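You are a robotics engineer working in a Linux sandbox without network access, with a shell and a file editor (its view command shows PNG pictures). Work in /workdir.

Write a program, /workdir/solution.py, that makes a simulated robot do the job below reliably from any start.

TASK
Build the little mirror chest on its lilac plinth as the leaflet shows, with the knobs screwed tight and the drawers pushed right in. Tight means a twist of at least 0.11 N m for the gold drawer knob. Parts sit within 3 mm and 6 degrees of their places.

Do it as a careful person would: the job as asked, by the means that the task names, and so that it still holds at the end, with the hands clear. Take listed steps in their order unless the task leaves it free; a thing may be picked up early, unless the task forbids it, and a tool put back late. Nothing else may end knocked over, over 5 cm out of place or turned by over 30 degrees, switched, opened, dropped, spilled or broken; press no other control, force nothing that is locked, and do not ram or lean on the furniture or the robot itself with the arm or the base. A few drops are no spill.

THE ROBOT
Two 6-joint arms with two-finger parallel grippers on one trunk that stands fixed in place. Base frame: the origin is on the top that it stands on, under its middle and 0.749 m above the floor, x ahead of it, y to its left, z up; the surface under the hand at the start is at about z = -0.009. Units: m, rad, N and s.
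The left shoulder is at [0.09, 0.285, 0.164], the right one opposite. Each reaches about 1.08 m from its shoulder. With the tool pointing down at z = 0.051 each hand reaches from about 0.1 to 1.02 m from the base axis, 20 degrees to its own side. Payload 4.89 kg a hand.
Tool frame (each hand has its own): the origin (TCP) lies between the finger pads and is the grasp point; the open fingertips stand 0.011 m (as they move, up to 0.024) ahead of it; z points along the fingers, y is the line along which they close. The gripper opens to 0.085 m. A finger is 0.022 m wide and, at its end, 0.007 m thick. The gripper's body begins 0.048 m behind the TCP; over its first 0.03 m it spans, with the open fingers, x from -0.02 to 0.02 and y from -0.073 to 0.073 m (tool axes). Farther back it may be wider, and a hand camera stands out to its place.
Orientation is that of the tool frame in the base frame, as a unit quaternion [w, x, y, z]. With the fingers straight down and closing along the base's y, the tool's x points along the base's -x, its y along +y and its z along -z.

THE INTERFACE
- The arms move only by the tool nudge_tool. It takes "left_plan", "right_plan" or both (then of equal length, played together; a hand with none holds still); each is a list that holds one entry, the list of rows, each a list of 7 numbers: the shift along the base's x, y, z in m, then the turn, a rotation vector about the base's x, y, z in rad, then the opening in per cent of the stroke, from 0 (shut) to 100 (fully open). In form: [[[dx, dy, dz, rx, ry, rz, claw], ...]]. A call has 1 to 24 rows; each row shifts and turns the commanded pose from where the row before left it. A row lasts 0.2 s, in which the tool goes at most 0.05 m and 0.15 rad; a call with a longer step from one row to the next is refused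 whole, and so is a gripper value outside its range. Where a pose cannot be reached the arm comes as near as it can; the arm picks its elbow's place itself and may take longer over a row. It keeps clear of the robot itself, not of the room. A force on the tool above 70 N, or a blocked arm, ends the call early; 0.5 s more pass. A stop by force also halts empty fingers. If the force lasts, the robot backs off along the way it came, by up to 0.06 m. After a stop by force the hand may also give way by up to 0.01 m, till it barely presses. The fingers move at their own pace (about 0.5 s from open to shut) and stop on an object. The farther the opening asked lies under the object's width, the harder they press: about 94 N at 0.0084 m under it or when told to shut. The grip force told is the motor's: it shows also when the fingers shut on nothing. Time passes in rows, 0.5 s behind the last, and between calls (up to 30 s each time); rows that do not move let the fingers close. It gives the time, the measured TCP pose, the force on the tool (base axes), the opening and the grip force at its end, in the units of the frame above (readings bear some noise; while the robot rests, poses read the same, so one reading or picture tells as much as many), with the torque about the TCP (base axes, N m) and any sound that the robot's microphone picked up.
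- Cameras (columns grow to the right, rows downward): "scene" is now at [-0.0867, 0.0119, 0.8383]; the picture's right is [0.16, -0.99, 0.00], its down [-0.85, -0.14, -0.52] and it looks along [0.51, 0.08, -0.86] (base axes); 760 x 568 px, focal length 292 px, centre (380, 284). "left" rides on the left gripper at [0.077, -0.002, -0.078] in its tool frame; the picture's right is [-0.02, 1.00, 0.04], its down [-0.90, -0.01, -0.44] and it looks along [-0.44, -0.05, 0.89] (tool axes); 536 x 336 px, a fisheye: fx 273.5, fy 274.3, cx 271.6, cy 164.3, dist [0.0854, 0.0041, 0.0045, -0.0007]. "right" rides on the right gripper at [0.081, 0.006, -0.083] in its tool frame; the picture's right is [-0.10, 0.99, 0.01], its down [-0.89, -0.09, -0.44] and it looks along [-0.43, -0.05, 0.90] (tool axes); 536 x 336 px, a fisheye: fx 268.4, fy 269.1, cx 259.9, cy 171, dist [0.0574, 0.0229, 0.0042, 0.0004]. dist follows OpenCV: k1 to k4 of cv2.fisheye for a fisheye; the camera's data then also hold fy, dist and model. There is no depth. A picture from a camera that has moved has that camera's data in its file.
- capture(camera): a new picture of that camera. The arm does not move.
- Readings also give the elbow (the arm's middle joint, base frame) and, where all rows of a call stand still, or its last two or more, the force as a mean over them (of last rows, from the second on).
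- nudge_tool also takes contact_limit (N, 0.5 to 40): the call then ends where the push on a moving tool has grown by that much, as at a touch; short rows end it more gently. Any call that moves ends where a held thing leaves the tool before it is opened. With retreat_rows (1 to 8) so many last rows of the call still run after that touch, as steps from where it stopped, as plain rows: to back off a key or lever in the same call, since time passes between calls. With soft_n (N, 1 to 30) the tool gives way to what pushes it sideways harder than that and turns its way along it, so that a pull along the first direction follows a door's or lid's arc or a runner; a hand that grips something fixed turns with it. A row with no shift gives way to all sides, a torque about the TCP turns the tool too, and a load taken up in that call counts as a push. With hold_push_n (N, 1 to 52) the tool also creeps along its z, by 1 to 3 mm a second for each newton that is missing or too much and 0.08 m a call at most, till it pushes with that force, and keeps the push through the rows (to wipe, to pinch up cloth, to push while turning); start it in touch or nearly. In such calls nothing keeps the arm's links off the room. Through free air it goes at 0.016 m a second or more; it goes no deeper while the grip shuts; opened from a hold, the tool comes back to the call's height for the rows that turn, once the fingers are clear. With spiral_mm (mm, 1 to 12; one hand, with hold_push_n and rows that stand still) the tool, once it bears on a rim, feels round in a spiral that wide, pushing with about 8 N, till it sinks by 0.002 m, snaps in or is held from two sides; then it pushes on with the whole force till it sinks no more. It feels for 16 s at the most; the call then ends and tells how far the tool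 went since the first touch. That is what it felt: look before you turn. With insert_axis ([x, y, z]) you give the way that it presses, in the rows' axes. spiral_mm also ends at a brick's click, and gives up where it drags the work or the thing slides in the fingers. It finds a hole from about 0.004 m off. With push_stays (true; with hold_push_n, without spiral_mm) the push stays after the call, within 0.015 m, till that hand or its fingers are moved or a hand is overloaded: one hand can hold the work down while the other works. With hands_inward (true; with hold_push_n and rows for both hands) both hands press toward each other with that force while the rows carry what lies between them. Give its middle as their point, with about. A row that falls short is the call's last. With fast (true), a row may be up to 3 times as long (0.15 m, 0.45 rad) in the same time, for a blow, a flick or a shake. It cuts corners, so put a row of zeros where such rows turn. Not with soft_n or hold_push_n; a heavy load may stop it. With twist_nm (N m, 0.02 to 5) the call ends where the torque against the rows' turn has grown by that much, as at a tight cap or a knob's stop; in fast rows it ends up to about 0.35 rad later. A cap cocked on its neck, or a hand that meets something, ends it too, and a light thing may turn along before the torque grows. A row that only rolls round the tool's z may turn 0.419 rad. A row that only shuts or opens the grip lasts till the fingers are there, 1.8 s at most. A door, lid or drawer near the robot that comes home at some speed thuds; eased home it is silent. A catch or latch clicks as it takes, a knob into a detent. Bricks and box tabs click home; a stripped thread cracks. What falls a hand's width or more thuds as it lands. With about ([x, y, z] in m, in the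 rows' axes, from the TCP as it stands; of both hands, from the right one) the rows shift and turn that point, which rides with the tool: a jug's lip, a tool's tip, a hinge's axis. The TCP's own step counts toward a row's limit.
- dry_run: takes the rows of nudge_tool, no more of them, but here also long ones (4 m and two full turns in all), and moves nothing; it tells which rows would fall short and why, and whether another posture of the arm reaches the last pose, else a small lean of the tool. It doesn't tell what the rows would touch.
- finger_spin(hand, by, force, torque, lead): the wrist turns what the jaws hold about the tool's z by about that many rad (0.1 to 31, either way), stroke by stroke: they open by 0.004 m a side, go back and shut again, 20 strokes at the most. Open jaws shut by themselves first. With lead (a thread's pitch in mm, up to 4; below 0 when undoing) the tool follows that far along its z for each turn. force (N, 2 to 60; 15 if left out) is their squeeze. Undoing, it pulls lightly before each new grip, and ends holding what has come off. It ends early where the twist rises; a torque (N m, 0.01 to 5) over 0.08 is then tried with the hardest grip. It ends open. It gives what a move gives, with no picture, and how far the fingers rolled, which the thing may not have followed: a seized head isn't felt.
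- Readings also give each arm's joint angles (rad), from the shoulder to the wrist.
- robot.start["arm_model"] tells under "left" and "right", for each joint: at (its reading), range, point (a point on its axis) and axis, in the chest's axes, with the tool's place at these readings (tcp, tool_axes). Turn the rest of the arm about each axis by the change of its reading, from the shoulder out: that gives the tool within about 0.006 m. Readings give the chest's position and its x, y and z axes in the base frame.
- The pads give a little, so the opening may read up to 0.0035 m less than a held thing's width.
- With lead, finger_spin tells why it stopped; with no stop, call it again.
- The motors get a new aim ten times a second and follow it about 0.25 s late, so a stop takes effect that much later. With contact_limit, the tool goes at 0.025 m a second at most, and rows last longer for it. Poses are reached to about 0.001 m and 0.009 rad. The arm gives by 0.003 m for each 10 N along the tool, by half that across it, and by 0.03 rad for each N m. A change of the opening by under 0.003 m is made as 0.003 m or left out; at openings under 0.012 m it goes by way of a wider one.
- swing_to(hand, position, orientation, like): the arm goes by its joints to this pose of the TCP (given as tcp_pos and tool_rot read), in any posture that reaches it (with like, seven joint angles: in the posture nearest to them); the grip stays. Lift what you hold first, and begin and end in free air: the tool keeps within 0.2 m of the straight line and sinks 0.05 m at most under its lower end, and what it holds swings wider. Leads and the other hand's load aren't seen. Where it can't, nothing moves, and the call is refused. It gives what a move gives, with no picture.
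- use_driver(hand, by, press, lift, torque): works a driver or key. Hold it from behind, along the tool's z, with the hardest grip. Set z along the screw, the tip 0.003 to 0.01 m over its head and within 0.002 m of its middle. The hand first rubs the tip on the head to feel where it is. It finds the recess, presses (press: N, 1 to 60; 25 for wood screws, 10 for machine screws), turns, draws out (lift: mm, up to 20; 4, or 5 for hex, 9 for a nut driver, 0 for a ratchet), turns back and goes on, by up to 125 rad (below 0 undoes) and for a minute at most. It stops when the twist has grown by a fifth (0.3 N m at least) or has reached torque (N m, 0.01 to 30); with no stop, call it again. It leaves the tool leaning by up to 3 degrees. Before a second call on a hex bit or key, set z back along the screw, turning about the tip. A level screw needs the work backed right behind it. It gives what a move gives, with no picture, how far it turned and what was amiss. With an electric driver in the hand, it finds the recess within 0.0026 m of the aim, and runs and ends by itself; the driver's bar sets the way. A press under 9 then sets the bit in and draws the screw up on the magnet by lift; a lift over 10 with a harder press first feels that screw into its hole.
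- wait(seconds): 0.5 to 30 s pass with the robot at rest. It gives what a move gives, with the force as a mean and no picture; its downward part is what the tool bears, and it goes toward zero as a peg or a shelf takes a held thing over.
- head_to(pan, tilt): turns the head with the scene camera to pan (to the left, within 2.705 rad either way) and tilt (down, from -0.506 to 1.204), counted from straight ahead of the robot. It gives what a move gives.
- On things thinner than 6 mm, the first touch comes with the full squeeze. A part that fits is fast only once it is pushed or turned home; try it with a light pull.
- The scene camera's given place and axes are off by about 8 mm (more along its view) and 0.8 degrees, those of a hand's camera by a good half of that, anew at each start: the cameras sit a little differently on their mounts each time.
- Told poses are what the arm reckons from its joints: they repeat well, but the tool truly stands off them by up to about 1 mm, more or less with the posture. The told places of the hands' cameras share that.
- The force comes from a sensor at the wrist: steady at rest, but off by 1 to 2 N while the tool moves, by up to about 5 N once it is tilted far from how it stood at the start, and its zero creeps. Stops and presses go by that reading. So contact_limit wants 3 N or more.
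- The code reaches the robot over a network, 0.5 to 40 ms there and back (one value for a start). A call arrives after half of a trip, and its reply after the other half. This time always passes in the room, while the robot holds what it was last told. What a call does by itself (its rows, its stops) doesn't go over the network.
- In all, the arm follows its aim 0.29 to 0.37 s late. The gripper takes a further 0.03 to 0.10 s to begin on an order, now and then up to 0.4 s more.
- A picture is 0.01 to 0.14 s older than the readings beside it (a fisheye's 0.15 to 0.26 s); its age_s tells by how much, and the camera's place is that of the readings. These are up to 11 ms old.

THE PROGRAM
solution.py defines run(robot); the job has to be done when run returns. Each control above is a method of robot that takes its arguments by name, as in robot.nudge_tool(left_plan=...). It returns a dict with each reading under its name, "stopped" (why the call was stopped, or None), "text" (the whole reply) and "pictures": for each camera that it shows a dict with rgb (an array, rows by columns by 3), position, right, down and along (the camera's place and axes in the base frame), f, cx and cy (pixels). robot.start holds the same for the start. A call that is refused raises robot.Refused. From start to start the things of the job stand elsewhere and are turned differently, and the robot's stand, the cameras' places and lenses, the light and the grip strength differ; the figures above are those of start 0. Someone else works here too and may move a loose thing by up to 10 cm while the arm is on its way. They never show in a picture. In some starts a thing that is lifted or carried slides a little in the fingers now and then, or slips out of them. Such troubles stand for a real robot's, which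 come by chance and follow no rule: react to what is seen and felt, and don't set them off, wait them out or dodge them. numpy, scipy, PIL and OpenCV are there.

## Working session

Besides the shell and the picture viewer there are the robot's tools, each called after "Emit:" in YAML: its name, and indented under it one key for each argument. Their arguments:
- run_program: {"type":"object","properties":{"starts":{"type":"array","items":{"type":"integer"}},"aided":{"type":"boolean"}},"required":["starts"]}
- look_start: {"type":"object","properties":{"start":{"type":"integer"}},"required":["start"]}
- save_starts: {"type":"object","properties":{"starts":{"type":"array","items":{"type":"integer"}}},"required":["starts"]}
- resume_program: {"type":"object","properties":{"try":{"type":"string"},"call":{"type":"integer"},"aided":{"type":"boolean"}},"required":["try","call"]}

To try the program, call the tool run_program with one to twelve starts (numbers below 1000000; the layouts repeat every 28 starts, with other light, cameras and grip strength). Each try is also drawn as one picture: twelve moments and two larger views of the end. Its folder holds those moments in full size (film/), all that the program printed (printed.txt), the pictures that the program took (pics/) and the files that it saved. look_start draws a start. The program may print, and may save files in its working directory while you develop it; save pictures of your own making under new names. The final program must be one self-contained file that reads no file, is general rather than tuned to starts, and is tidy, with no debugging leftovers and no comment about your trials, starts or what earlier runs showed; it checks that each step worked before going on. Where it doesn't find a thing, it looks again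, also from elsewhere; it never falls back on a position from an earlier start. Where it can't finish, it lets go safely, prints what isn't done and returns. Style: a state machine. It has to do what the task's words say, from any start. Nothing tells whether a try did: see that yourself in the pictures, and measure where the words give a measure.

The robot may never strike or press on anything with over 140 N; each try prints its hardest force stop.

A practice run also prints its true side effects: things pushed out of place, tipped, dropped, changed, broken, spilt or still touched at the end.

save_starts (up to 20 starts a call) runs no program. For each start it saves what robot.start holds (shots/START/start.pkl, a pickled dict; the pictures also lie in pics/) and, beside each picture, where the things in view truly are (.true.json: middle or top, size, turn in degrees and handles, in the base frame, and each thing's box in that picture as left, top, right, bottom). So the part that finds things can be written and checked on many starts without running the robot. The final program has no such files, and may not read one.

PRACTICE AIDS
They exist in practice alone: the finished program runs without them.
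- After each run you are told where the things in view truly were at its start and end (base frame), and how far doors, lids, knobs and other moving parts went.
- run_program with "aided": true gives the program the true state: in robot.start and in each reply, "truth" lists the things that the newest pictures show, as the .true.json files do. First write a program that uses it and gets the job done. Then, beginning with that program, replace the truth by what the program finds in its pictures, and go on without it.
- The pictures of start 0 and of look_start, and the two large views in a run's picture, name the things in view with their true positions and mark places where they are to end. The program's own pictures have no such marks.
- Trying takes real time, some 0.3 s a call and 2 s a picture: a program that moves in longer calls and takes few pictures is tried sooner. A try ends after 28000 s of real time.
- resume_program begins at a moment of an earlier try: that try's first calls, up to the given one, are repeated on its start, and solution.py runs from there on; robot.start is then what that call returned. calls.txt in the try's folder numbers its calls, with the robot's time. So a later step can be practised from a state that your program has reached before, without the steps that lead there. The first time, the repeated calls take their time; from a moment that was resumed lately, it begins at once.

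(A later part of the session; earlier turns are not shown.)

```bash
cd /workdir; cat src/a_poses.py src/b_shapes.py src/c_parts.py
```

```text
"""Build the little mirror chest in the order of its leaflet.

The parts are found by colour and outline and located by fitting their edges in
the pictures of the hand cameras. Grasps and paths are planned against a model
of the desk. A state machine fetches, fits and checks one part after the other.
"""
import contextlib
import copy
import enum
import functools
import heapq
import itertools
from collections import namedtuple

import cv2
import numpy as np
from scipy import ndimage, spatial
from scipy.sparse import csgraph
from scipy.spatial.transform import Rotation

MM = 0.001
DEG = np.pi / 180
EX, EY, EZ = np.eye(3)
SIDES = ("left", "right")
CORNERS = np.array(list(itertools.product((-1, 1), repeat=3)))


class Trouble(Exception):
    """A step did not work out; the state machine decides how to go on."""


# ------------------------------------------------------------------ poses (4 x 4, often stacked)

def norm(v):
    return np.linalg.norm(v, axis=-1)


def dot(a, b):
    return (a * b).sum(-1)


def unit(v):
    v = np.asarray(v, float)
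    return v / np.maximum(norm(v), 1e-12)[..., None]


def heading(angle):
    """The level direction at that angle from the x axis."""
    return np.stack([np.cos(angle), np.sin(angle), np.zeros_like(angle, float)], -1)


def pose(position=(0, 0, 0), axes=np.eye(3)):
    position, axes = np.asarray(position, float), np.asarray(axes, float)
    T = np.zeros(np.broadcast_shapes(position.shape[:-1], axes.shape[:-2]) + (4, 4))
    T[..., :3, :3], T[..., :3, 3], T[..., 3, 3] = axes, position, 1
    return T


def facing(position, y, z):
    """The pose whose z axis is z and whose y axis is as near to y as may be."""
    z = unit(z)
    x = unit(np.cross(y, z))
    return pose(position, np.stack(np.broadcast_arrays(x, np.cross(z, x), z), -1))


def turned(vector, about=(0, 0, 0)):
    """A turn by a rotation vector about a point."""
    axes = Rotation.from_rotvec(vector).as_matrix()
    about = np.asarray(about, float)
    return pose(about - axes @ about, axes)


def moved(step):
    """The pose that a shift and a rotation vector (six numbers) stand for."""
    step = np.asarray(step, float)
    return pose(step[..., :3], Rotation.from_rotvec(step[..., 3:]).as_matrix())


def step_between(a, b):
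    """The shift and the rotation vector, in the outer axes, that lead from pose a to pose b."""
    turn = Rotation.from_matrix(b[..., :3, :3] @ np.swapaxes(a[..., :3, :3], -1, -2))
    return np.concatenate([b[..., :3, 3] - a[..., :3, 3], turn.as_rotvec()], -1)


def apart(a, b):
    """The distance and the angle between two poses."""
    step = step_between(a, b)
    return norm(step[..., :3]), norm(step[..., 3:])


def between(a, b, count):
    """Evenly spaced poses on the straight way from a (left out) to b."""
    steps = np.arange(1, count + 1)[:, None] / count * step_between(a, b)
    return pose(a[:3, 3] + steps[:, :3], moved(steps)[:, :3, :3] @ a[:3, :3])


def scaled(T, scale):
    return pose(T[:3, 3] * scale, T[:3, :3])


def levelled(T, height):
    """The nearest upright pose at that height."""
    return facing((*T[:2, 3], height), T[:3, 1], EZ)


def inverse(T):
    return np.linalg.inv(T)


def apply(T, points):
    if T.ndim == 2:
        return np.asarray(points) @ T[:3, :3].T + T[:3, 3]
    return points @ np.swapaxes(T[:, :3, :3], 1, 2) + T[:, None, :3, 3]


# ------------------------------------------------------------------ shapes

Solid = namedtuple("Solid", "colour low high round")


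def box(colour, x, y, z):
    """A block in mm; each extent is a (from, to) pair or a centred length."""
    low, high = np.array([(-e / 2, e / 2) if np.isscalar(e) else sorted(e) for e in (x, y, z)]).T
    return Solid(colour, low * MM, high * MM, False)


def disc(colour, diameter, z):
    return box(colour, diameter, diameter, z)._replace(round=True)


class Shape:
    """Blocks and upright cylinders, less those of the colour "hole", with points on their
    edges and faces."""

    def __init__(self, solids, spacing=3 * MM, rounding=0.0):
        self.solids, self.rounding = solids, rounding
        self.colours = np.array([solid.colour for solid in solids])
        self.middles = np.array([(solid.low + solid.high) / 2 for solid in solids])
        self.halves = np.array([(solid.high - solid.low) / 2 for solid in solids])
        self.round = np.array([solid.round for solid in solids])
        self.full = self.colours != "hole"
        self.low = (self.middles - self.halves)[self.full].min(0)
        self.high = (self.middles + self.halves)[self.full].max(0)
        self.middle, self.radius = (self.low + self.high) / 2, norm(self.high - self.low) / 2
        if spacing:
            self.sample_edges(spacing)
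            self.sample_faces(1.5 * spacing)
            self.corners = (self.middles[:, None] + self.halves[:, None] * CORNERS)[~self.round].reshape(-1, 3)
            self.cover = np.vstack([self.corners, self.edge_points[::3]])

    def gaps(self, points):
        """The signed distance from each point to each solid."""
        q = np.abs(points[..., None, :] - self.middles)
        if self.round.any():
            q[..., 0] = np.where(self.round, np.hypot(q[..., 0], q[..., 1]), q[..., 0])
            q[..., 1] *= ~self.round
        q -= self.halves
        return norm(np.maximum(q, 0)) + np.minimum(q.max(-1), 0)

    def contains(self, points):
        inside = self.gaps(points) < 0
        return inside[..., self.full].any(-1) & ~inside[..., ~self.full].any(-1)

    def blocks(self, eye, points):
        """Whether the shape lies between the eye and each point."""
        halves = self.halves[self.full]
        start = (eye - self.middles[self.full]) / halves
        ray = (points - eye)[:, None] / halves
        ray[np.abs(ray) < 1e-9] = 1e-9
        near = ((-np.sign(ray) - start) / ray).max(2)
        far = ((np.sign(ray) - start) / ray).min(2)
        if self.round.any():
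            a, b = dot(ray[..., :2], ray[..., :2]), dot(ray[..., :2], start[:, :2])
            square = b * b - a * (dot(start[:, :2], start[:, :2]) - 1)
            root = np.where(self.round[self.full], np.sign(square) * np.abs(square) ** 0.5, np.inf)
            near, far = np.maximum(near, (-b - root) / a), np.minimum(far, (-b + root) / a)
        return ((near < far) & (far > 0) & (near < 1)).any(1)

    def sample_edges(self, spacing):
        """Points on the outer edges, with each edge's direction and its two faces' normals."""
        samples = []
        for middle, half, is_round in zip(self.middles, self.halves, self.round):
            if is_round:
                rays = heading(np.linspace(0, 2 * np.pi, 8 + int(6 * half[0] / spacing))[1:])
                samples += [(middle + half * (ray + end * EZ), ray, EZ)
                            for ray in rays for end in (-1, 1)]
                continue
            for k, (i, j) in itertools.product(range(3), itertools.product((-1, 1), repeat=2)):
                along, u, v = np.roll(np.eye(3), -k, 0)
                count = max(1, round(2 * half[k] / spacing))
                samples += [(middle + half * (share * along + i * u + j * v), u, v)
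                            for share in (np.arange(count) + 0.5) * 2 / count - 1]
        points, u, v = np.moveaxis(np.array(samples), 1, 0)
        around = np.stack([u + v, u - v, -u - v, v - u], 1)
        filled = self.contains(points[:, None] + around * 0.05 * MM)
        keep = (filled.sum(1) == 1) & (self.colour_at(points) != "pink")
        out = -(around * filled[..., None]).sum(1)
        self.edge_points, self.edge_ways = points[keep], np.cross(u, v)[keep]
        self.edge_faces = np.stack([w * dot(w, out)[:, None] for w in (u, v)], 1)[keep]

    def sample_faces(self, spacing):
        """Points just off the outer faces, with their colours."""
        faces = []
        for middle, half, is_round in zip(self.middles, self.halves, self.round):
            counts = np.ceil(2 * half / spacing).astype(int)
            for k, end in itertools.product(range(3), (-1, 1)):
                shares = [(np.arange(n) + 0.5) * 2 / n - 1 for n in counts]
                shares[k] = [end]
                grid = np.array(list(itertools.product(*shares)))
                out = np.tile(end * np.eye(3)[k], (len(grid), 1))
                if is_round:
                    grid[:, :2] = unit(grid[:, :2]) * np.abs(grid[:, :2]).max(1, keepdims=True)
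                    out = out if k == 2 else unit(grid * [1, 1, 0])
                points, lift = middle + half * grid, out * 0.05 * MM
                faces.append((points + lift)[self.contains(points - lift) & ~self.contains(points + lift)])
        self.face_points = np.vstack(faces)
        self.face_colours = self.colour_at(self.face_points)

    def colour_at(self, points):
        return self.colours[self.full][self.gaps(points)[:, self.full].argmin(1)]

    def outline(self, eye):
        """The edges and the cylinders' contours as seen from the eye: points where they appear,
        points just off the surface there, their directions, and the way out across a silhouette."""
        views = dot(self.edge_faces, (eye - self.edge_points)[:, None])
        crease = (views > 0).all(1, keepdims=True)
        shares = unit(np.where(crease, 1, np.abs(views[:, ::-1])))
        out = self.edge_faces.sum(1)
        parts = [(self.edge_points + self.rounding * ((shares - 1)[..., None] * self.edge_faces).sum(1),
                  self.edge_points + out * 0.02 * MM, self.edge_ways, out * ~crease)]
        for middle, half in zip(self.middles[self.round], self.halves[self.round]):
            x, y = (eye - middle)[:2]
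            swing = np.arccos(min(1, half[0] / np.hypot(x, y)))
            out = heading(np.arctan2(y, x) + np.repeat([-swing, swing], 4))
            points = middle + half * (out + np.tile([-0.6, -0.2, 0.2, 0.6], 2)[:, None] * EZ)
            parts.append((points, points + out * 0.02 * MM, np.tile(EZ, (8, 1)), out))
        return map(np.vstack, zip(*parts))


class Thing:
    """A shape at some pose and scale."""

    def __init__(self, shape, where, scale=1.0):
        self.shape, self.pose, self.scale = shape, where, scale

    def at(self, x=0, y=0, z=0):
        """The thing's frame, shifted by mm of its drawing."""
        return self.pose @ pose(np.array([x, y, z]) * MM * self.scale)

    def placed(self, where):
        """A copy of the thing at another pose."""
        other = copy.copy(self)
        other.pose = where
        return other

    def to_world(self, points):
        return apply(self.pose, points * self.scale)

    def to_own(self, points):
        return (points - self.pose[:3, 3]) @ self.pose[:3, :3] / self.scale

    @property
    def middle(self):
        return self.to_world(self.shape.middle)

    def gap(self, points, far):
        """The distance from each point to the thing, or far if it is more than that."""
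        own = self.to_own(points)
        margin = far / self.scale
        near = ((own > self.shape.low - margin) & (own < self.shape.high + margin)).all(-1)
        gap = np.full(near.shape, far)
        if near.any():
            gap[near] = self.shape.gaps(own[near])[:, self.shape.full].min(1) * self.scale
        return np.minimum(gap, far)

    def hides(self, eye, points):
        hidden = norm(np.cross(unit(points - eye), self.middle - eye)) < self.shape.radius * self.scale
        if hidden.any():
            hidden[hidden] = self.shape.blocks(self.to_own(eye), self.to_own(points[hidden]))
        return hidden


def move_all(things, move):
    for thing in things:
        thing.pose = move @ thing.pose


def fingertip(width):
    """How far the fingertips stand ahead of the TCP at that opening."""
    return np.sqrt(0.0575 ** 2 - (width / 2 - 0.0057) ** 2) - 0.033


def finger_solids(width):
    """Both fingers with their links, in the tool frame."""
    y, z = width / 2 / MM, fingertip(width) / MM
    blocks = [(22, y, y + 8, z - 38, z), (22, y + 6, y + 14, z - 38, z - 15),
              (28, y + 2, y + 22, z - 45, z - 28), (40, y + 1, y + 15, z - 58, z - 38),
              (28, y + 15, y + 32, z - 58, z - 39), (40, 0, y + 8, -75, z - 56),
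              (24, y + 18, y / 2 + 52, z - 72, z - 54), (24, 30, y / 4 + 62, -94, z - 70)]
    return [box("black", wide, (side * inner, side * outer), (back, front))
            for wide, inner, outer, back, front in blocks for side in (1, -1)]


HAND_BODY = [disc("black", 80, (-150, -66)), box("black", (36, 96), 36, (-108, -66)),
             box("black", (-62, -36), 36, (-108, -78))]


@functools.lru_cache(maxsize=None)
def hand_model(width_mm):
    """The hand's shape at that opening and points that cover it."""
    shape = Shape(finger_solids(width_mm * MM) + HAND_BODY, 5 * MM)
    points = np.vstack([shape.corners, shape.edge_points, shape.face_points])
    cell = np.where(points[:, 2:] > -0.015, 4.5 * MM, 13 * MM)
    return shape, points[np.unique(np.round(points / cell) * cell, axis=0, return_index=True)[1]]


def hand_points(width, load=None):
    """Points that cover the hand and its load (a thing posed in the tool frame)."""
    points = hand_model(round(width / MM))[1]
    return np.vstack([points, load.to_world(load.shape.cover)]) if load else points


def hand_at(tool, width):
    return Thing(hand_model(round(width / MM))[0], tool)


# ------------------------------------------------------------------ the kit, in mm at scale 1

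WALL_XS, BAY_XS, POST_XS = (-94.5, -31.5, 31.5, 94.5), (-63, 0, 63), (-56, 56)


def slots(z):
    return [box("hole", 197, (33.5, 41.5), z)] + [box("hole", (x - 4, x + 4), (-40.5, 30.5), z) for x in WALL_XS]


PLINTH = Shape([box("lilac", 209.7, 93.7, (3.2, 16)), *slots((9, 16))])
LONG_WALL = Shape([box("white", 196, 7, (0, 57))], rounding=1.3 * MM)
SHORT_WALL = Shape([box("white", 7, 70, (0, 57))], 2 * MM, 1.3 * MM)
TOP = Shape([box("lilac", 209.7, 93.8, (0, 8)), box("lilac", 143.8, (8.1, 31.9), (8, 26)), *slots((0, 4))]
            + [box("hole", (x - 5.45, x + 5.45), (14.55, 25.45), (13, 26)) for x in POST_XS])
DRAWER = Shape([box("wood", 53, (-22, 19), (0, 71)), box("white", 54, 44, (66, 72)),
                disc("steel", 5, (72, 80)), box("hole", 47, (-19, 19), (3, 66))], 2 * MM, 0.4 * MM)
KNOB = Shape([disc("gold", 20.3, (7, 17.8)), disc("gold", 14.7, (0, 7))], 1.5 * MM, 1.5 * MM)
POST = Shape([box("white", 16, 16, (12, 84)), box("hole", (2, 8), 6.2, (12, 84)),
              box("wood", (-6, 1), 7, (84, 91)), box("wood", 10, 10, (0, 12))], 2 * MM, 0.5 * MM)
PANE = Shape([box("mirror", 107, 5, (0, 71))], rounding=0.6 * MM)
RAIL = Shape([box("lilac", 140, 18, (0, 16)), box("pink", 30, 8, (16, 41.6))], rounding=0.5 * MM)

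Kind = namedtuple("Kind", "name shape twins grips tips depth short", defaults=[0.0])
Kind.__doc__ = """A sort of part.

twins: the turns after which it is the same; tips: its points that enter the seat first;
depth: how far they go in; short: how far before its place the hand has to let go.
"""
Grip = namedtuple("Grip", "site width depth tilt cost")
TILTS = (0, 15, -15, 30, -30, 45, -45)


def grips(site, closing, width, depth, tilts=TILTS, flips=(1, -1), pointing=-EZ):
    """Ways to pinch a part at a site, with the fingers reaching that deep past it (all in mm).

    The fingers point as given, turned about the closing line by each of the tilts (degrees).
    """
    return [Grip(facing(np.array(site) * MM, flip * closing, turned(closing * tilt * DEG)[:3, :3] @ pointing),
                 width * MM, depth * MM, tilt * DEG, abs(tilt - tilts[0]) / 15)
            for tilt in tilts for flip in flips]


def twins(shape, *axes, steps=2):
    return [pose()] + [turned(axis * 2 * np.pi * k / steps, shape.middle) for axis in axes for k in range(1, steps)]


def tips(xs, ys):
    return np.array(list(itertools.product(xs, ys, [0]))) * MM


KINDS = {kind.name: kind for kind in (
    Kind("top", TOP, twins(TOP), grips((0, 20, 26), EY, 24, 15, TILTS[:5]),
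         np.vstack([tips(WALL_XS, (-40, 30)), tips((-98, 98), [37.5])]), 4 * MM),
    Kind("long wall", LONG_WALL, twins(LONG_WALL, EX, EY, EZ), grips((0, 0, 57), EY, 7, 28),
         tips((-98, 98), [0]), 7 * MM),
    Kind("short wall", SHORT_WALL, twins(SHORT_WALL, EX, EY, EZ), grips((0, 0, 57), EX, 7, 28),
         tips([0], (-35, 35)), 7 * MM),
    Kind("drawer", DRAWER, twins(DRAWER),
         grips((0, 0, 69), -EX, 54, 16, (45, 35, 55, 25, 65)) + grips((0, 0, 69), EX, 54, 16, TILTS[:3])
         + grips((0, 0, 69), EY, 44, 12, TILTS[:3]),
         tips((-26.5, 26.5), [0]), 74 * MM, 28 * MM),
    Kind("pane", PANE, twins(PANE, EX, EY, EZ), grips((0, 0, 71), EY, 5, 28),
         tips((-53.5, 53.5), [0]), 72 * MM),
    Kind("rail", RAIL, twins(RAIL, EZ), grips((0, 0, 16), EY, 18, 13, TILTS[:5]),
         tips((-58.5, 58.5), [0]), 7 * MM),
    Kind("post", POST, twins(POST), grips((0, 0, 84), EY, 16, 28) + grips((0, 0, 84), EX, 16, 28),
         tips((-5, 5), (-5, 5)), 12 * MM),
    Kind("knob", KNOB, twins(KNOB, EZ, steps=12),
         grips((0, 0, 18), EX, 21, 15.3, (55, 45), [1]) + grips((0, 0, 18), EX, 21, 15, [0], [1]),
         tips([0], [0]), 8 * MM, 5 * MM))}
DRAWER_PUSHES = grips((0, -14, 72), -EX, 31, 0, (45, 35, 55))


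class Part(Thing):
    """A part of the kit."""

    def __init__(self, kind, where, scale):
        super().__init__(kind.shape, where, scale)
        self.kind = kind

    @property
    def twins(self):
        return np.array([scaled(twin, self.scale) for twin in self.kind.twins])

    @property
    def rests(self):
        """The poses in which the part can lie at height zero, the upright one first."""
        ups = []
        for up in (EZ, EX, EY, -EX, -EY, -EZ):
            if all((self.twins[:, :3, :3] @ up @ other).max() < 0.9 for other in ups):
                ups.append(up)
        turns = [inverse(facing((0, 0, 0), np.roll(up, -1), up)) for up in ups]
        return [pose(-EZ * apply(turn, self.shape.cover)[:, 2].min() * self.scale) @ turn for turn in turns]

    def tool_for(self, grip):
        """The tool's pose in the part's frame."""
        reach = (grip.depth * self.scale - 11 * MM * abs(np.sin(grip.tilt))) / np.cos(grip.tilt)
        return scaled(grip.site, self.scale) @ pose(EZ * (reach - fingertip(grip.width * self.scale)))


RACKS = {Shape([box("wood", 230, 150, (0, 14))]):
         [("long wall", 0, -54.7)] + [("short wall", x, 27.2) for x in (-84, -28, 28, 84)],
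         Shape([box("wood", 250, 50, (0, 14))]): [("pane", 0, 0), ("post", -100, 0), ("post", 100, 0)]}


def full_rack(shape, scale):
    """A rack, followed by the parts that come in it."""
    rack = Thing(shape, pose(), scale)
    return [rack] + [Part(KINDS[name], rack.at(x, y, 5), scale) for name, x, y in RACKS[shape]]


class Place:
    """Where a part belongs, in the plinth's frame. It goes in against its own z axis.

    A knob's place has that of its drawer as its host.
    """

    def __init__(self, kind, position, y=EY, z=EZ):
        self.kind, self.pose = KINDS[kind], facing(np.array(position) * MM, y, z)
        self.part, self.host, self.fault, self.pushes = None, None, None, 0


class Chest:
    """The plinth and the places on it, in the order of the leaflet."""

    def __init__(self, plinth):
        self.plinth = plinth
        self.places = [Place("long wall", (0, 37.5, 9)),
                       *(Place("short wall", (x, -5, 9)) for x in WALL_XS),
                       Place("top", (0, 0, 62)),
                       *(Place("drawer", (x, 34, 38), EZ, -EY) for x in BAY_XS),
                       *(Place("knob", (x, -38, 38), EZ, -EY) for x in BAY_XS),
                       *(Place("post", (x, 20, 76), -np.sign(x) * EY) for x in POST_XS),
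                       Place("pane", (0, 20, 88)),
                       Place("rail", (0, 20, 160))]
        for knob, drawer in zip(self.named("knob"), self.named("drawer")):
            knob.host = drawer

    @property
    def scale(self):
        return self.plinth.scale

    @property
    def things(self):
        return [self.plinth] + [place.part for place in self.places if place.part]

    @property
    def open(self):
        return [place for place in self.places if not place.part]

    def named(self, name):
        return [place for place in self.places if place.kind.name == name]

    def goal(self, place):
        return self.plinth.pose @ scaled(place.pose, self.scale)

    def standing_out(self, place):
        return (inverse(self.goal(place)) @ place.part.pose)[2, 3]

    def model(self, place):
        """A part as it is to sit in its place."""
        return Part(place.kind, self.goal(place), self.scale)

    def mouths(self, place):
        """The points where a part's tips enter, and the things that these lie on."""
        points = apply(scaled(place.pose, self.scale), (place.kind.tips + EZ * place.kind.depth) * self.scale)
        frames = [pose()] + [scaled(other.pose, self.scale) for other in self.places if other.part]
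        things = self.things
        nearest = np.argmin([thing.gap(apply(self.plinth.pose, points), 1.0) for thing in things], 0)
        return (np.array([apply(things[k].pose @ inverse(frames[k]), point) for k, point in zip(nearest, points)]),
                [things[k] for k in set(nearest)])
```

```bash
cd /workdir; cat src/d_arm.py src/e_desk.py
```

```text
# ------------------------------------------------------------------ the arms

class Linkage:
    """Closed-form kinematics of an arm in its elbow-up posture; the left one is a mirror image."""

    JOINTS = [0, 1, 3, 4, 5, 6]
    RADII = np.array([0.075] * 3 + [0.065] * 2 + [0.055] * 7 + [0.065] * 3 + [0.045] * 8 + [0.055] * 9)
    UPPER, LOWER, WRIST = slice(0, 15), slice(15, 23), slice(23, None)

    def __init__(self, model, chest):
        points = np.array(model["point"])[self.JOINTS]
        axes = np.array(model["axis"])[self.JOINTS]
        self.low, self.high = np.array(model["range"])[self.JOINTS].T
        self.base = points[0] + chest
        self.mirror = np.array([1, np.sign(axes[0, 2]), 1])
        self.shoulder, self.elbow, _, self.offset = (points[1:5] - points[0]) @ axes[1] * self.mirror[1]
        self.upper, self.lower = norm(np.cross(np.diff(points[1:4], axis=0), axes[1]))
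        self.wrist = abs((points[5] - points[4]) @ axes[4])
        self.hand = abs((model["tcp"] - points[4]) @ axes[5])

    def solve(self, tools):
        """The joint angles for each tool pose, and how far they keep from limits and singularities."""
        x, z = tools[:, :3, 0] * self.mirror, tools[:, :3, 2] * self.mirror
        centre = (tools[:, :3, 3] - self.base) * self.mirror - self.hand * z
        aside = np.arcsin(np.clip(self.offset / norm(centre[:, :2]), 0, 1))
        pan = np.arctan2(centre[:, 1], centre[:, 0]) - aside
        out, across = heading(pan), heading(pan + np.pi / 2)
        link = unit(np.cross(z, across))
        end = centre - self.wrist * link
        u, v = dot(end, out), end[:, 2]
        cosine = (u * u + v * v - self.upper ** 2 - self.lower ** 2) / (2 * self.upper * self.lower)
        bend = np.arccos(np.clip(cosine, -1, 1))
        lift = np.arctan2(u, v) - np.arctan2(self.lower * np.sin(bend), self.upper + self.lower * cosine)
        pitch = lift + bend + np.arctan2(link[:, 2], dot(link, out))
        yaw = np.arccos(np.clip(dot(z, across), -1, 1))
        roll = np.arctan2(-dot(x, np.cross(z, link)), -dot(x, link))
        joints = np.stack([pan, lift, bend, pitch, yaw, roll], 1)
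        margins = np.c_[joints - self.low, self.high - joints, bend - 0.4, yaw - 0.4, 2.74 - yaw, 0.85 - aside]
        return joints, margins.min(1) - 0.05

    def place(self, joints):
        """The tool pose and the middles of the spheres that cover the arm, for each set of angles."""
        pan, lift, bend, pitch, yaw, roll = joints.T[..., None]
        out, across = heading(pan[:, 0]), heading(pan[:, 0] + np.pi / 2)
        elbow = self.upper * (np.sin(lift) * out + np.cos(lift) * EZ)
        end = elbow + self.lower * (np.sin(lift + bend) * out + np.cos(lift + bend) * EZ)
        link = np.cos(lift + bend - pitch) * out - np.sin(lift + bend - pitch) * EZ
        z = np.cos(yaw) * across + np.sin(yaw) * np.cross(across, link)
        x = -np.cos(roll) * link - np.sin(roll) * np.cross(z, link)
        knee = end + self.offset * across
        centre = knee + self.wrist * link
        spheres = ([0 * out - height * EZ for height in (0.12, 0.06, 0)]
                   + [share * self.shoulder * across for share in (0.5, 1)]
                   + [self.shoulder * across + k / 8 * elbow for k in range(1, 8)]
                   + [elbow + share * self.shoulder * across for share in (1, 0.5, 0.1)]
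                   + [elbow + self.elbow * across + k / 9 * (end - elbow) for k in range(1, 9)]
                   + [end + share * self.offset * across for share in (0, 0.5)]
                   + [knee + share * self.wrist * link for share in (-0.15, 0.4)]
                   + [centre + length * z for length in (-0.015, 0.01, 0.035, 0.06, 0.085)])
        x, z, tcp = x * self.mirror, z * self.mirror, (centre + self.hand * z) * self.mirror
        tools = pose(tcp + self.base, np.stack([x, np.cross(z, x), z], -1))
        return tools, np.stack(spheres, 1) * self.mirror + self.base

    def spheres(self, tools):
        return self.place(self.solve(np.reshape(tools, (-1, 4, 4)))[0])[1]

    def sweep(self, start, goal):
        """The tool poses, a row apart, on the straight way in joint space from start to goal."""
        (a, b), _ = self.solve(np.array([start, goal]))
        shares = np.linspace(0, 1, 60)
        fine = self.place(a + shares[:, None] * (b - a))[0]
        lengths, angles = apart(fine[:-1], fine[1:])
        rows = np.r_[0, np.cumsum(np.maximum(lengths / Arm.ROW_LENGTH, angles / Arm.ROW_ANGLE))]
        shares = np.interp(np.linspace(0, rows[-1], int(rows[-1]) + 2)[1:-1], rows, shares)
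        return np.array([*self.place(a + shares[:, None] * (b - a))[0], goal])


class Link:
    """The robot's controls, with the newest readings kept."""

    def __init__(self, robot):
        self.robot, self.readings = robot, dict(robot.start)

    def call(self, control, **arguments):
        try:
            reply = getattr(self.robot, control)(**arguments)
        except self.robot.Refused as refusal:
            raise Trouble(f"{control} was refused: {refusal}") from refusal
        self.readings.update(reply)
        return reply


class Arm:
    """One arm with its gripper. The aim is the commanded pose, the tool the measured one.

    The load is the part in the fingers, the hold its pose in the tool frame and the span its width.
    """

    ROW_LENGTH, ROW_ANGLE, ROWS = 0.044, 0.135, 24
    STROKE = 0.0853
    RESOLUTION = np.array([MM] * 3 + [0.5 * DEG] * 3)

    def __init__(self, link, side):
        self.link, self.side = link, side
        self.linkage = Linkage(link.readings["arm_model"][side], link.readings["chest position"])
        self.aim, self.opening = self.tool, self.STROKE
        self.load, self.hold, self.span, self.busy = None, None, 0.0, False

    def reading(self, name):
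        return np.array(self.link.readings[f"{self.side}_{name}"], float)

    @property
    def tool(self):
        return pose(self.reading("tcp_pos"), Rotation.from_quat(np.roll(self.reading("tool_rot"), -1)).as_matrix())

    @property
    def force(self):
        return self.reading("wrist_force")

    @property
    def width(self):
        return float(self.reading("grip_width"))

    @property
    def joints(self):
        return self.reading("joint angles")[Linkage.JOINTS]

    @property
    def spheres(self):
        return self.linkage.place(self.joints[None])[1][0]

    @property
    def hand(self):
        return hand_at(self.tool, self.width)

    @property
    def lost_load(self):
        return bool(self.load) and self.width < self.span - 2.5 * MM

    def play(self, path, **options):
        """Command the poses of the path, one a row. Tells whether the robot stopped early."""
        path = np.array(path)
        claw = float(np.clip(100 * self.opening / self.STROKE, 0, 100))
        stopped = False
        for first in range(0, len(path), self.ROWS):
            poses = np.array([self.aim, *path[first:first + self.ROWS]])
            rows = [[*row, claw] for row in step_between(poses[:-1], poses[1:]).tolist()]
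            stopped = bool(self.link.call("nudge_tool", **{f"{self.side}_plan": [rows]}, **options)["stopped"])
            self.aim = self.tool if stopped or "hold_push_n" in options else poses[-1]
            if self.load:
                self.load.pose = self.tool @ self.hold
            if self.lost_load:
                raise Trouble(f"the {self.load.kind.name} slipped out of the fingers")
            if stopped:
                break
            distance, angle = apart(self.aim, self.tool)
            if distance > 0.025 or angle > 0.1:
                self.aim = self.tool
                raise Trouble(f"the {self.side} arm fell short of its aim")
        return stopped

    def follow(self, path):
        """Go along a path through free air."""
        if self.play(path):
            raise Trouble(f"the {self.side} arm was stopped on its way: {self.link.readings['stopped']}")

    def line(self, start, goal, pace=1.0):
        distance, angle = apart(start, goal)
        return between(start, goal, 1 + int(max(distance / self.ROW_LENGTH, angle / self.ROW_ANGLE) / pace))

    def glide(self, goal, pace=1.0, **options):
        """Go straight to the goal. Tells whether the robot stopped early."""
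        return self.play(self.line(self.aim, goal, pace), **options)

    def rest(self, rows=2):
        self.play([self.aim] * rows)

    def nudge(self, step):
        """Shift and turn the tool by six numbers."""
        self.play([pose(step[:3]) @ turned(step[3:], self.aim[:3, 3]) @ self.aim] * 2)

    def settle(self, goal):
        self.arrive(self.line(self.aim, goal))

    def arrive(self, path):
        """Follow a path through free air, and come as near to its end as the motors' resolution allows."""
        goal = path[-1]
        self.follow([*path, goal])
        for _ in range(2):
            self.aim = self.tool
            error = step_between(self.aim, goal) / self.RESOLUTION
            if np.abs(error).max() < 0.65:
                break
            self.nudge(np.round(error) * self.RESOLUTION)
        self.aim = self.tool

    def back_off(self, distance=0.07):
        """Draw the hand back along its fingers, slowly at first, as far as it is in reach."""
        path = self.aim @ pose(-np.multiply.outer(np.linspace(0, 1, 6)[1:] ** 2 * distance, EZ))
        self.follow(path[self.linkage.solve(path)[1] > 0])
        self.aim = self.tool

    def grip(self, opening):
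        self.opening = min(opening, self.STROKE)
        self.rest(1)


# ------------------------------------------------------------------ the desk and the ways across it

WINDOW_SILL = box("white", (-2000, -570), (-78, 0), (130, 210))
CORNER = Shape([box("wall", (-8, 300), 4000, 4000), box("wall", 4000, (-15, 300), 4000), WINDOW_SILL], None)
POLE = Shape([box("grey", (-110, 45), 70, (0, 130)), disc("grey", 120, (-20, 45)), box("grey", (-110, -20), 70, (0, 900))], None)
BASE_PLATE = Shape([box("grey", 200, 200, (-2, 2))], None)
LEAFLET_LEAN = 30 * DEG


class Desk:
    """What is known to stand on and around the desk, and how the arms get past it."""

    FAR, ABOVE_ALL, LOW_COST = 0.03, 0.106, 50
    POSTURES = ((-0.35, 1.2, 0.9), (-0.35, 0.65, 0.35), (0.05, 0.65, 0.75), (0.03, 0.47, -0.1))
    PARKED = np.array([[pan, *posture, np.pi / 2, 0]
                       for posture in POSTURES for pan in (0, 0.5, 1.1, 1.65, -0.6, -1.1, -1.6)])

    def __init__(self, arms):
        self.arms, self.height, self.things = arms, 0.0, []
        self.fixtures = [Thing(POLE, pose()), *(Thing(BASE_PLATE, pose(arm.linkage.base * [1, 1, 0])) for arm in arms)]
        self.parkings = {arm: arm.linkage.place(self.PARKED[:1])[0] for arm in arms}
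        self.chance = np.random.default_rng(0)

    def set_room(self, corner, leaflet):
        self.fixtures[3:] = corner, leaflet
        for arm in self.arms:
            spots = arm.linkage.place(self.PARKED)[0]
            self.parkings[arm] = np.array([spots[0], *spots[1:][self.clearance(arm, spots[1:], Arm.STROKE) > 0.012]])

    def among(self, things):
        """The desk as it would be with just these things on it."""
        desk = copy.copy(self)
        desk.things = list(things)
        return desk

    def without(self, *things):
        return self.among(thing for thing in self.things if thing not in things)

    def other(self, arm):
        return self.arms[arm is self.arms[0]]

    def clearance(self, arm, tools, width, load=None, beside=None):
        """How far the arm, the hand and its load keep from everything else, for each tool pose.

        load is a thing posed in the tool frame, and beside the other hand (out of the way if left
        out). A pose out of reach counts as -1.
        """
        tools = np.reshape(tools, (-1, 4, 4))
        joints, margins = arm.linkage.solve(tools)
        result = np.full(len(tools), -1.0)
        reached = margins > 0
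        if not reached.any():
            return result
        tools, radii = tools[reached], Linkage.RADII
        spheres = arm.linkage.place(joints[reached])[1]
        own = hand_points(width, load)
        points = apply(tools, own)
        gaps = [points[..., 2] - self.height, (spheres[..., 2] - radii - self.height)[:, Linkage.WRIST]]
        other = self.other(arm)
        things = self.without(arm.load, other.load).things + self.fixtures
        if beside:
            things += [beside, other.load.placed(beside.pose @ other.hold)] if other.load else [beside]
        for thing in things:
            near = thing.gap(tools[:, :3, 3], 1.0) < norm(own).max() + self.FAR
            gap = np.full((len(tools), 1), self.FAR)
            gap[near, 0] = thing.gap(points[near], self.FAR).min(1)
            gaps += [gap, (thing.gap(spheres, 0.11) - radii)[:, 4:]]
        others = other.linkage.spheres(beside.pose) if beside else other.spheres[None, :3]
        few, trunk, wrist, upper = points[:, ::7], slice(0, Linkage.WRIST.start), Linkage.WRIST, Linkage.UPPER
        for a, b, reach in ((few, spheres[:, trunk], 0.028 + radii[trunk]),
                            (few, others, 0.008 + radii[:others.shape[1]]),
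                            (spheres, others, 0.017 + radii[:, None] + radii[:others.shape[1]]),
                            (spheres[:, wrist], spheres[:, upper], 0.018 + radii[wrist, None] + radii[upper])):
            gaps.append((norm(a[:, :, None] - b[:, None]) - reach).min(2))
        result[reached] = np.min([gap.min(1) for gap in gaps], 0)
        Desk.last = gaps, things, beside  #!
        return result

    def headroom(self, tools, width, load=None):
        """How high the hand and its load are above the desk, for one tool pose or several."""
        return apply(tools, hand_points(width, load))[..., 2].min(-1) - self.height

    def lifted(self, tool, extra, width, load=None):
        """The pose, raised if need be till hand and load are that far above all loose things."""
        return pose(EZ * max(0.0, self.ABOVE_ALL + extra - self.headroom(tool, width, load))) @ tool

    def route(self, arm, goal, beside):
        """A clear way for the arm, or None. If it can, it goes straight up, across above all things, and down."""
        width, load = max(arm.width, arm.opening), arm.load and arm.load.placed(arm.hold)
        clearance = functools.partial(self.clearance, arm, width=width, load=load, beside=beside)
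        stops = np.array([self.lifted(end @ pose(-EZ * back), extra, width, load) for back in (0, 0.08)
                          for extra in (-1, 0.012, 0.06, 0.135) for end in (arm.aim, goal)])
        count, joints = len(stops), arm.linkage.solve(stops)[0]
        detours = (self.chance.dirichlet([0.4] * 3, 80) @ [*joints[4:6], self.PARKED[0]]
                   + self.chance.normal(size=(80, 6)) * self.chance.uniform(0.05, 0.45, (80, 1)))
        stops = np.vstack([stops, arm.linkage.place(detours)[0]])
        joints, room, index = arm.linkage.solve(stops)[0], clearance(stops), np.arange(len(stops))
        room[0] = max(room[0], 0)
        straight = (np.maximum(index, index[:, None]) < count) & ((index + index[:, None]) % 2 == 0)
        costs = norm((joints[:, None] - joints) * [2, 2, 2, 1, 1, 1]) + 0.05
        costs[(self.headroom(stops, width, load) < self.ABOVE_ALL)[:, None] & ~straight] += self.LOW_COST
        costs[room < np.where(index < count, np.clip(room[index % 2], 0, 0.008), 0.018)] = np.inf
        costs = np.maximum(costs, costs.T)

        @functools.lru_cache(maxsize=None)
        def leg(a, b):
            """The path from one stop to another, and what it really costs."""
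            path = (arm.line if straight[a, b] else arm.linkage.sweep)(stops[a], stops[b])
            if clearance(finer(stops[a], path)).min() < min(room[a], room[b], 0.016) - 0.004:
                return path, np.inf
            high = straight[a, b] or self.headroom(path, width, load).min() >= self.ABOVE_ALL
            return path, costs[a, b] if high else costs[a, b] % self.LOW_COST + self.LOW_COST

        for _ in range(120):
            before, way = csgraph.dijkstra(costs, indices=0, return_predecessors=True)[1], [1]
            while way[0] > 0:
                way.insert(0, before[way[0]])
            if way[0] < 0:
                break
            dearer = next((pair for pair in zip(way, way[1:]) if leg(*pair)[1] > costs[pair] + 1), None)
            if not dearer:
                return np.vstack([leg(*pair)[0] for pair in zip(way, way[1:])])
            alike = [norm(joints - joints[k]) < 0.5 for k in dearer]
            costs += 0.3 * np.outer(*alike) * ~straight
            costs[dearer] = leg(*dearer)[1]
        return None

    def reach(self, arm, goal):
        """Bring the arm to the goal, with the other one giving way if need be; tells whether it can."""
        other = self.other(arm)
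        for spot in [other.aim, *([] if other.busy else self.refuges(arm, [goal, arm.aim])[:4])]:
            path = self.route(arm, goal, hand_at(spot, other.width))
            if path is not None and (spot is other.aim or self.withdraw(other, spot)):
                arm.follow(path)
                return True
        return False

    def travel(self, arm, goal):
        if not (self.reach(arm, goal) or self.reach(arm, self.parkings[arm][0]) and self.reach(arm, goal)):
            no_way(self, arm, goal)  #!
            raise Trouble(f"the {arm.side} arm has no clear way")

    def withdraw(self, arm, spot):
        """Bring the arm to the spot if there is a clear way; tells whether there is."""
        path = self.route(arm, spot, self.other(arm).hand)
        if path is not None and apart(arm.aim, spot)[0] > 0.01:
            arm.follow(path)
        return path is not None

    def refuges(self, arm, tools):
        """The parkings in which the other arm leaves room for these poses, best first."""
        other, tools = self.other(arm), np.reshape(tools, (-1, 4, 4))
        spots, radii = self.parkings[other], np.r_[Linkage.RADII, 0.09]
        own, others = (np.hstack([linkage.spheres(poses), apply(poses, [-0.06 * EZ])])
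                       for linkage, poses in ((arm.linkage, tools), (other.linkage, spots)))
        gaps = (norm(own[None, :, :, None] - others[:, None, None]) - radii - radii[:, None])[..., 3:].min((2, 3))
        order = np.argsort(0.004 * norm(other.linkage.solve(spots)[0] - other.joints) - gaps.clip(max=0.1).mean(1))
        clearance = functools.partial(self.among([]).clearance, arm, tools[0], 0.03)
        return [spots[k] for k in order if gaps[k, 0] > 0.012
                or gaps[k, 0] > -0.03 and clearance(beside=hand_at(spots[k], other.width)) > 5 * MM]

    def make_way(self, arm, tools):
        """Park the other arm where it is least in the way of these poses."""
        any(self.withdraw(self.other(arm), spot) for spot in self.refuges(arm, tools)[:4])


def finer(start, path):
    return np.vstack([between(a, b, 2) for a, b in zip([start, *path], path)])
```

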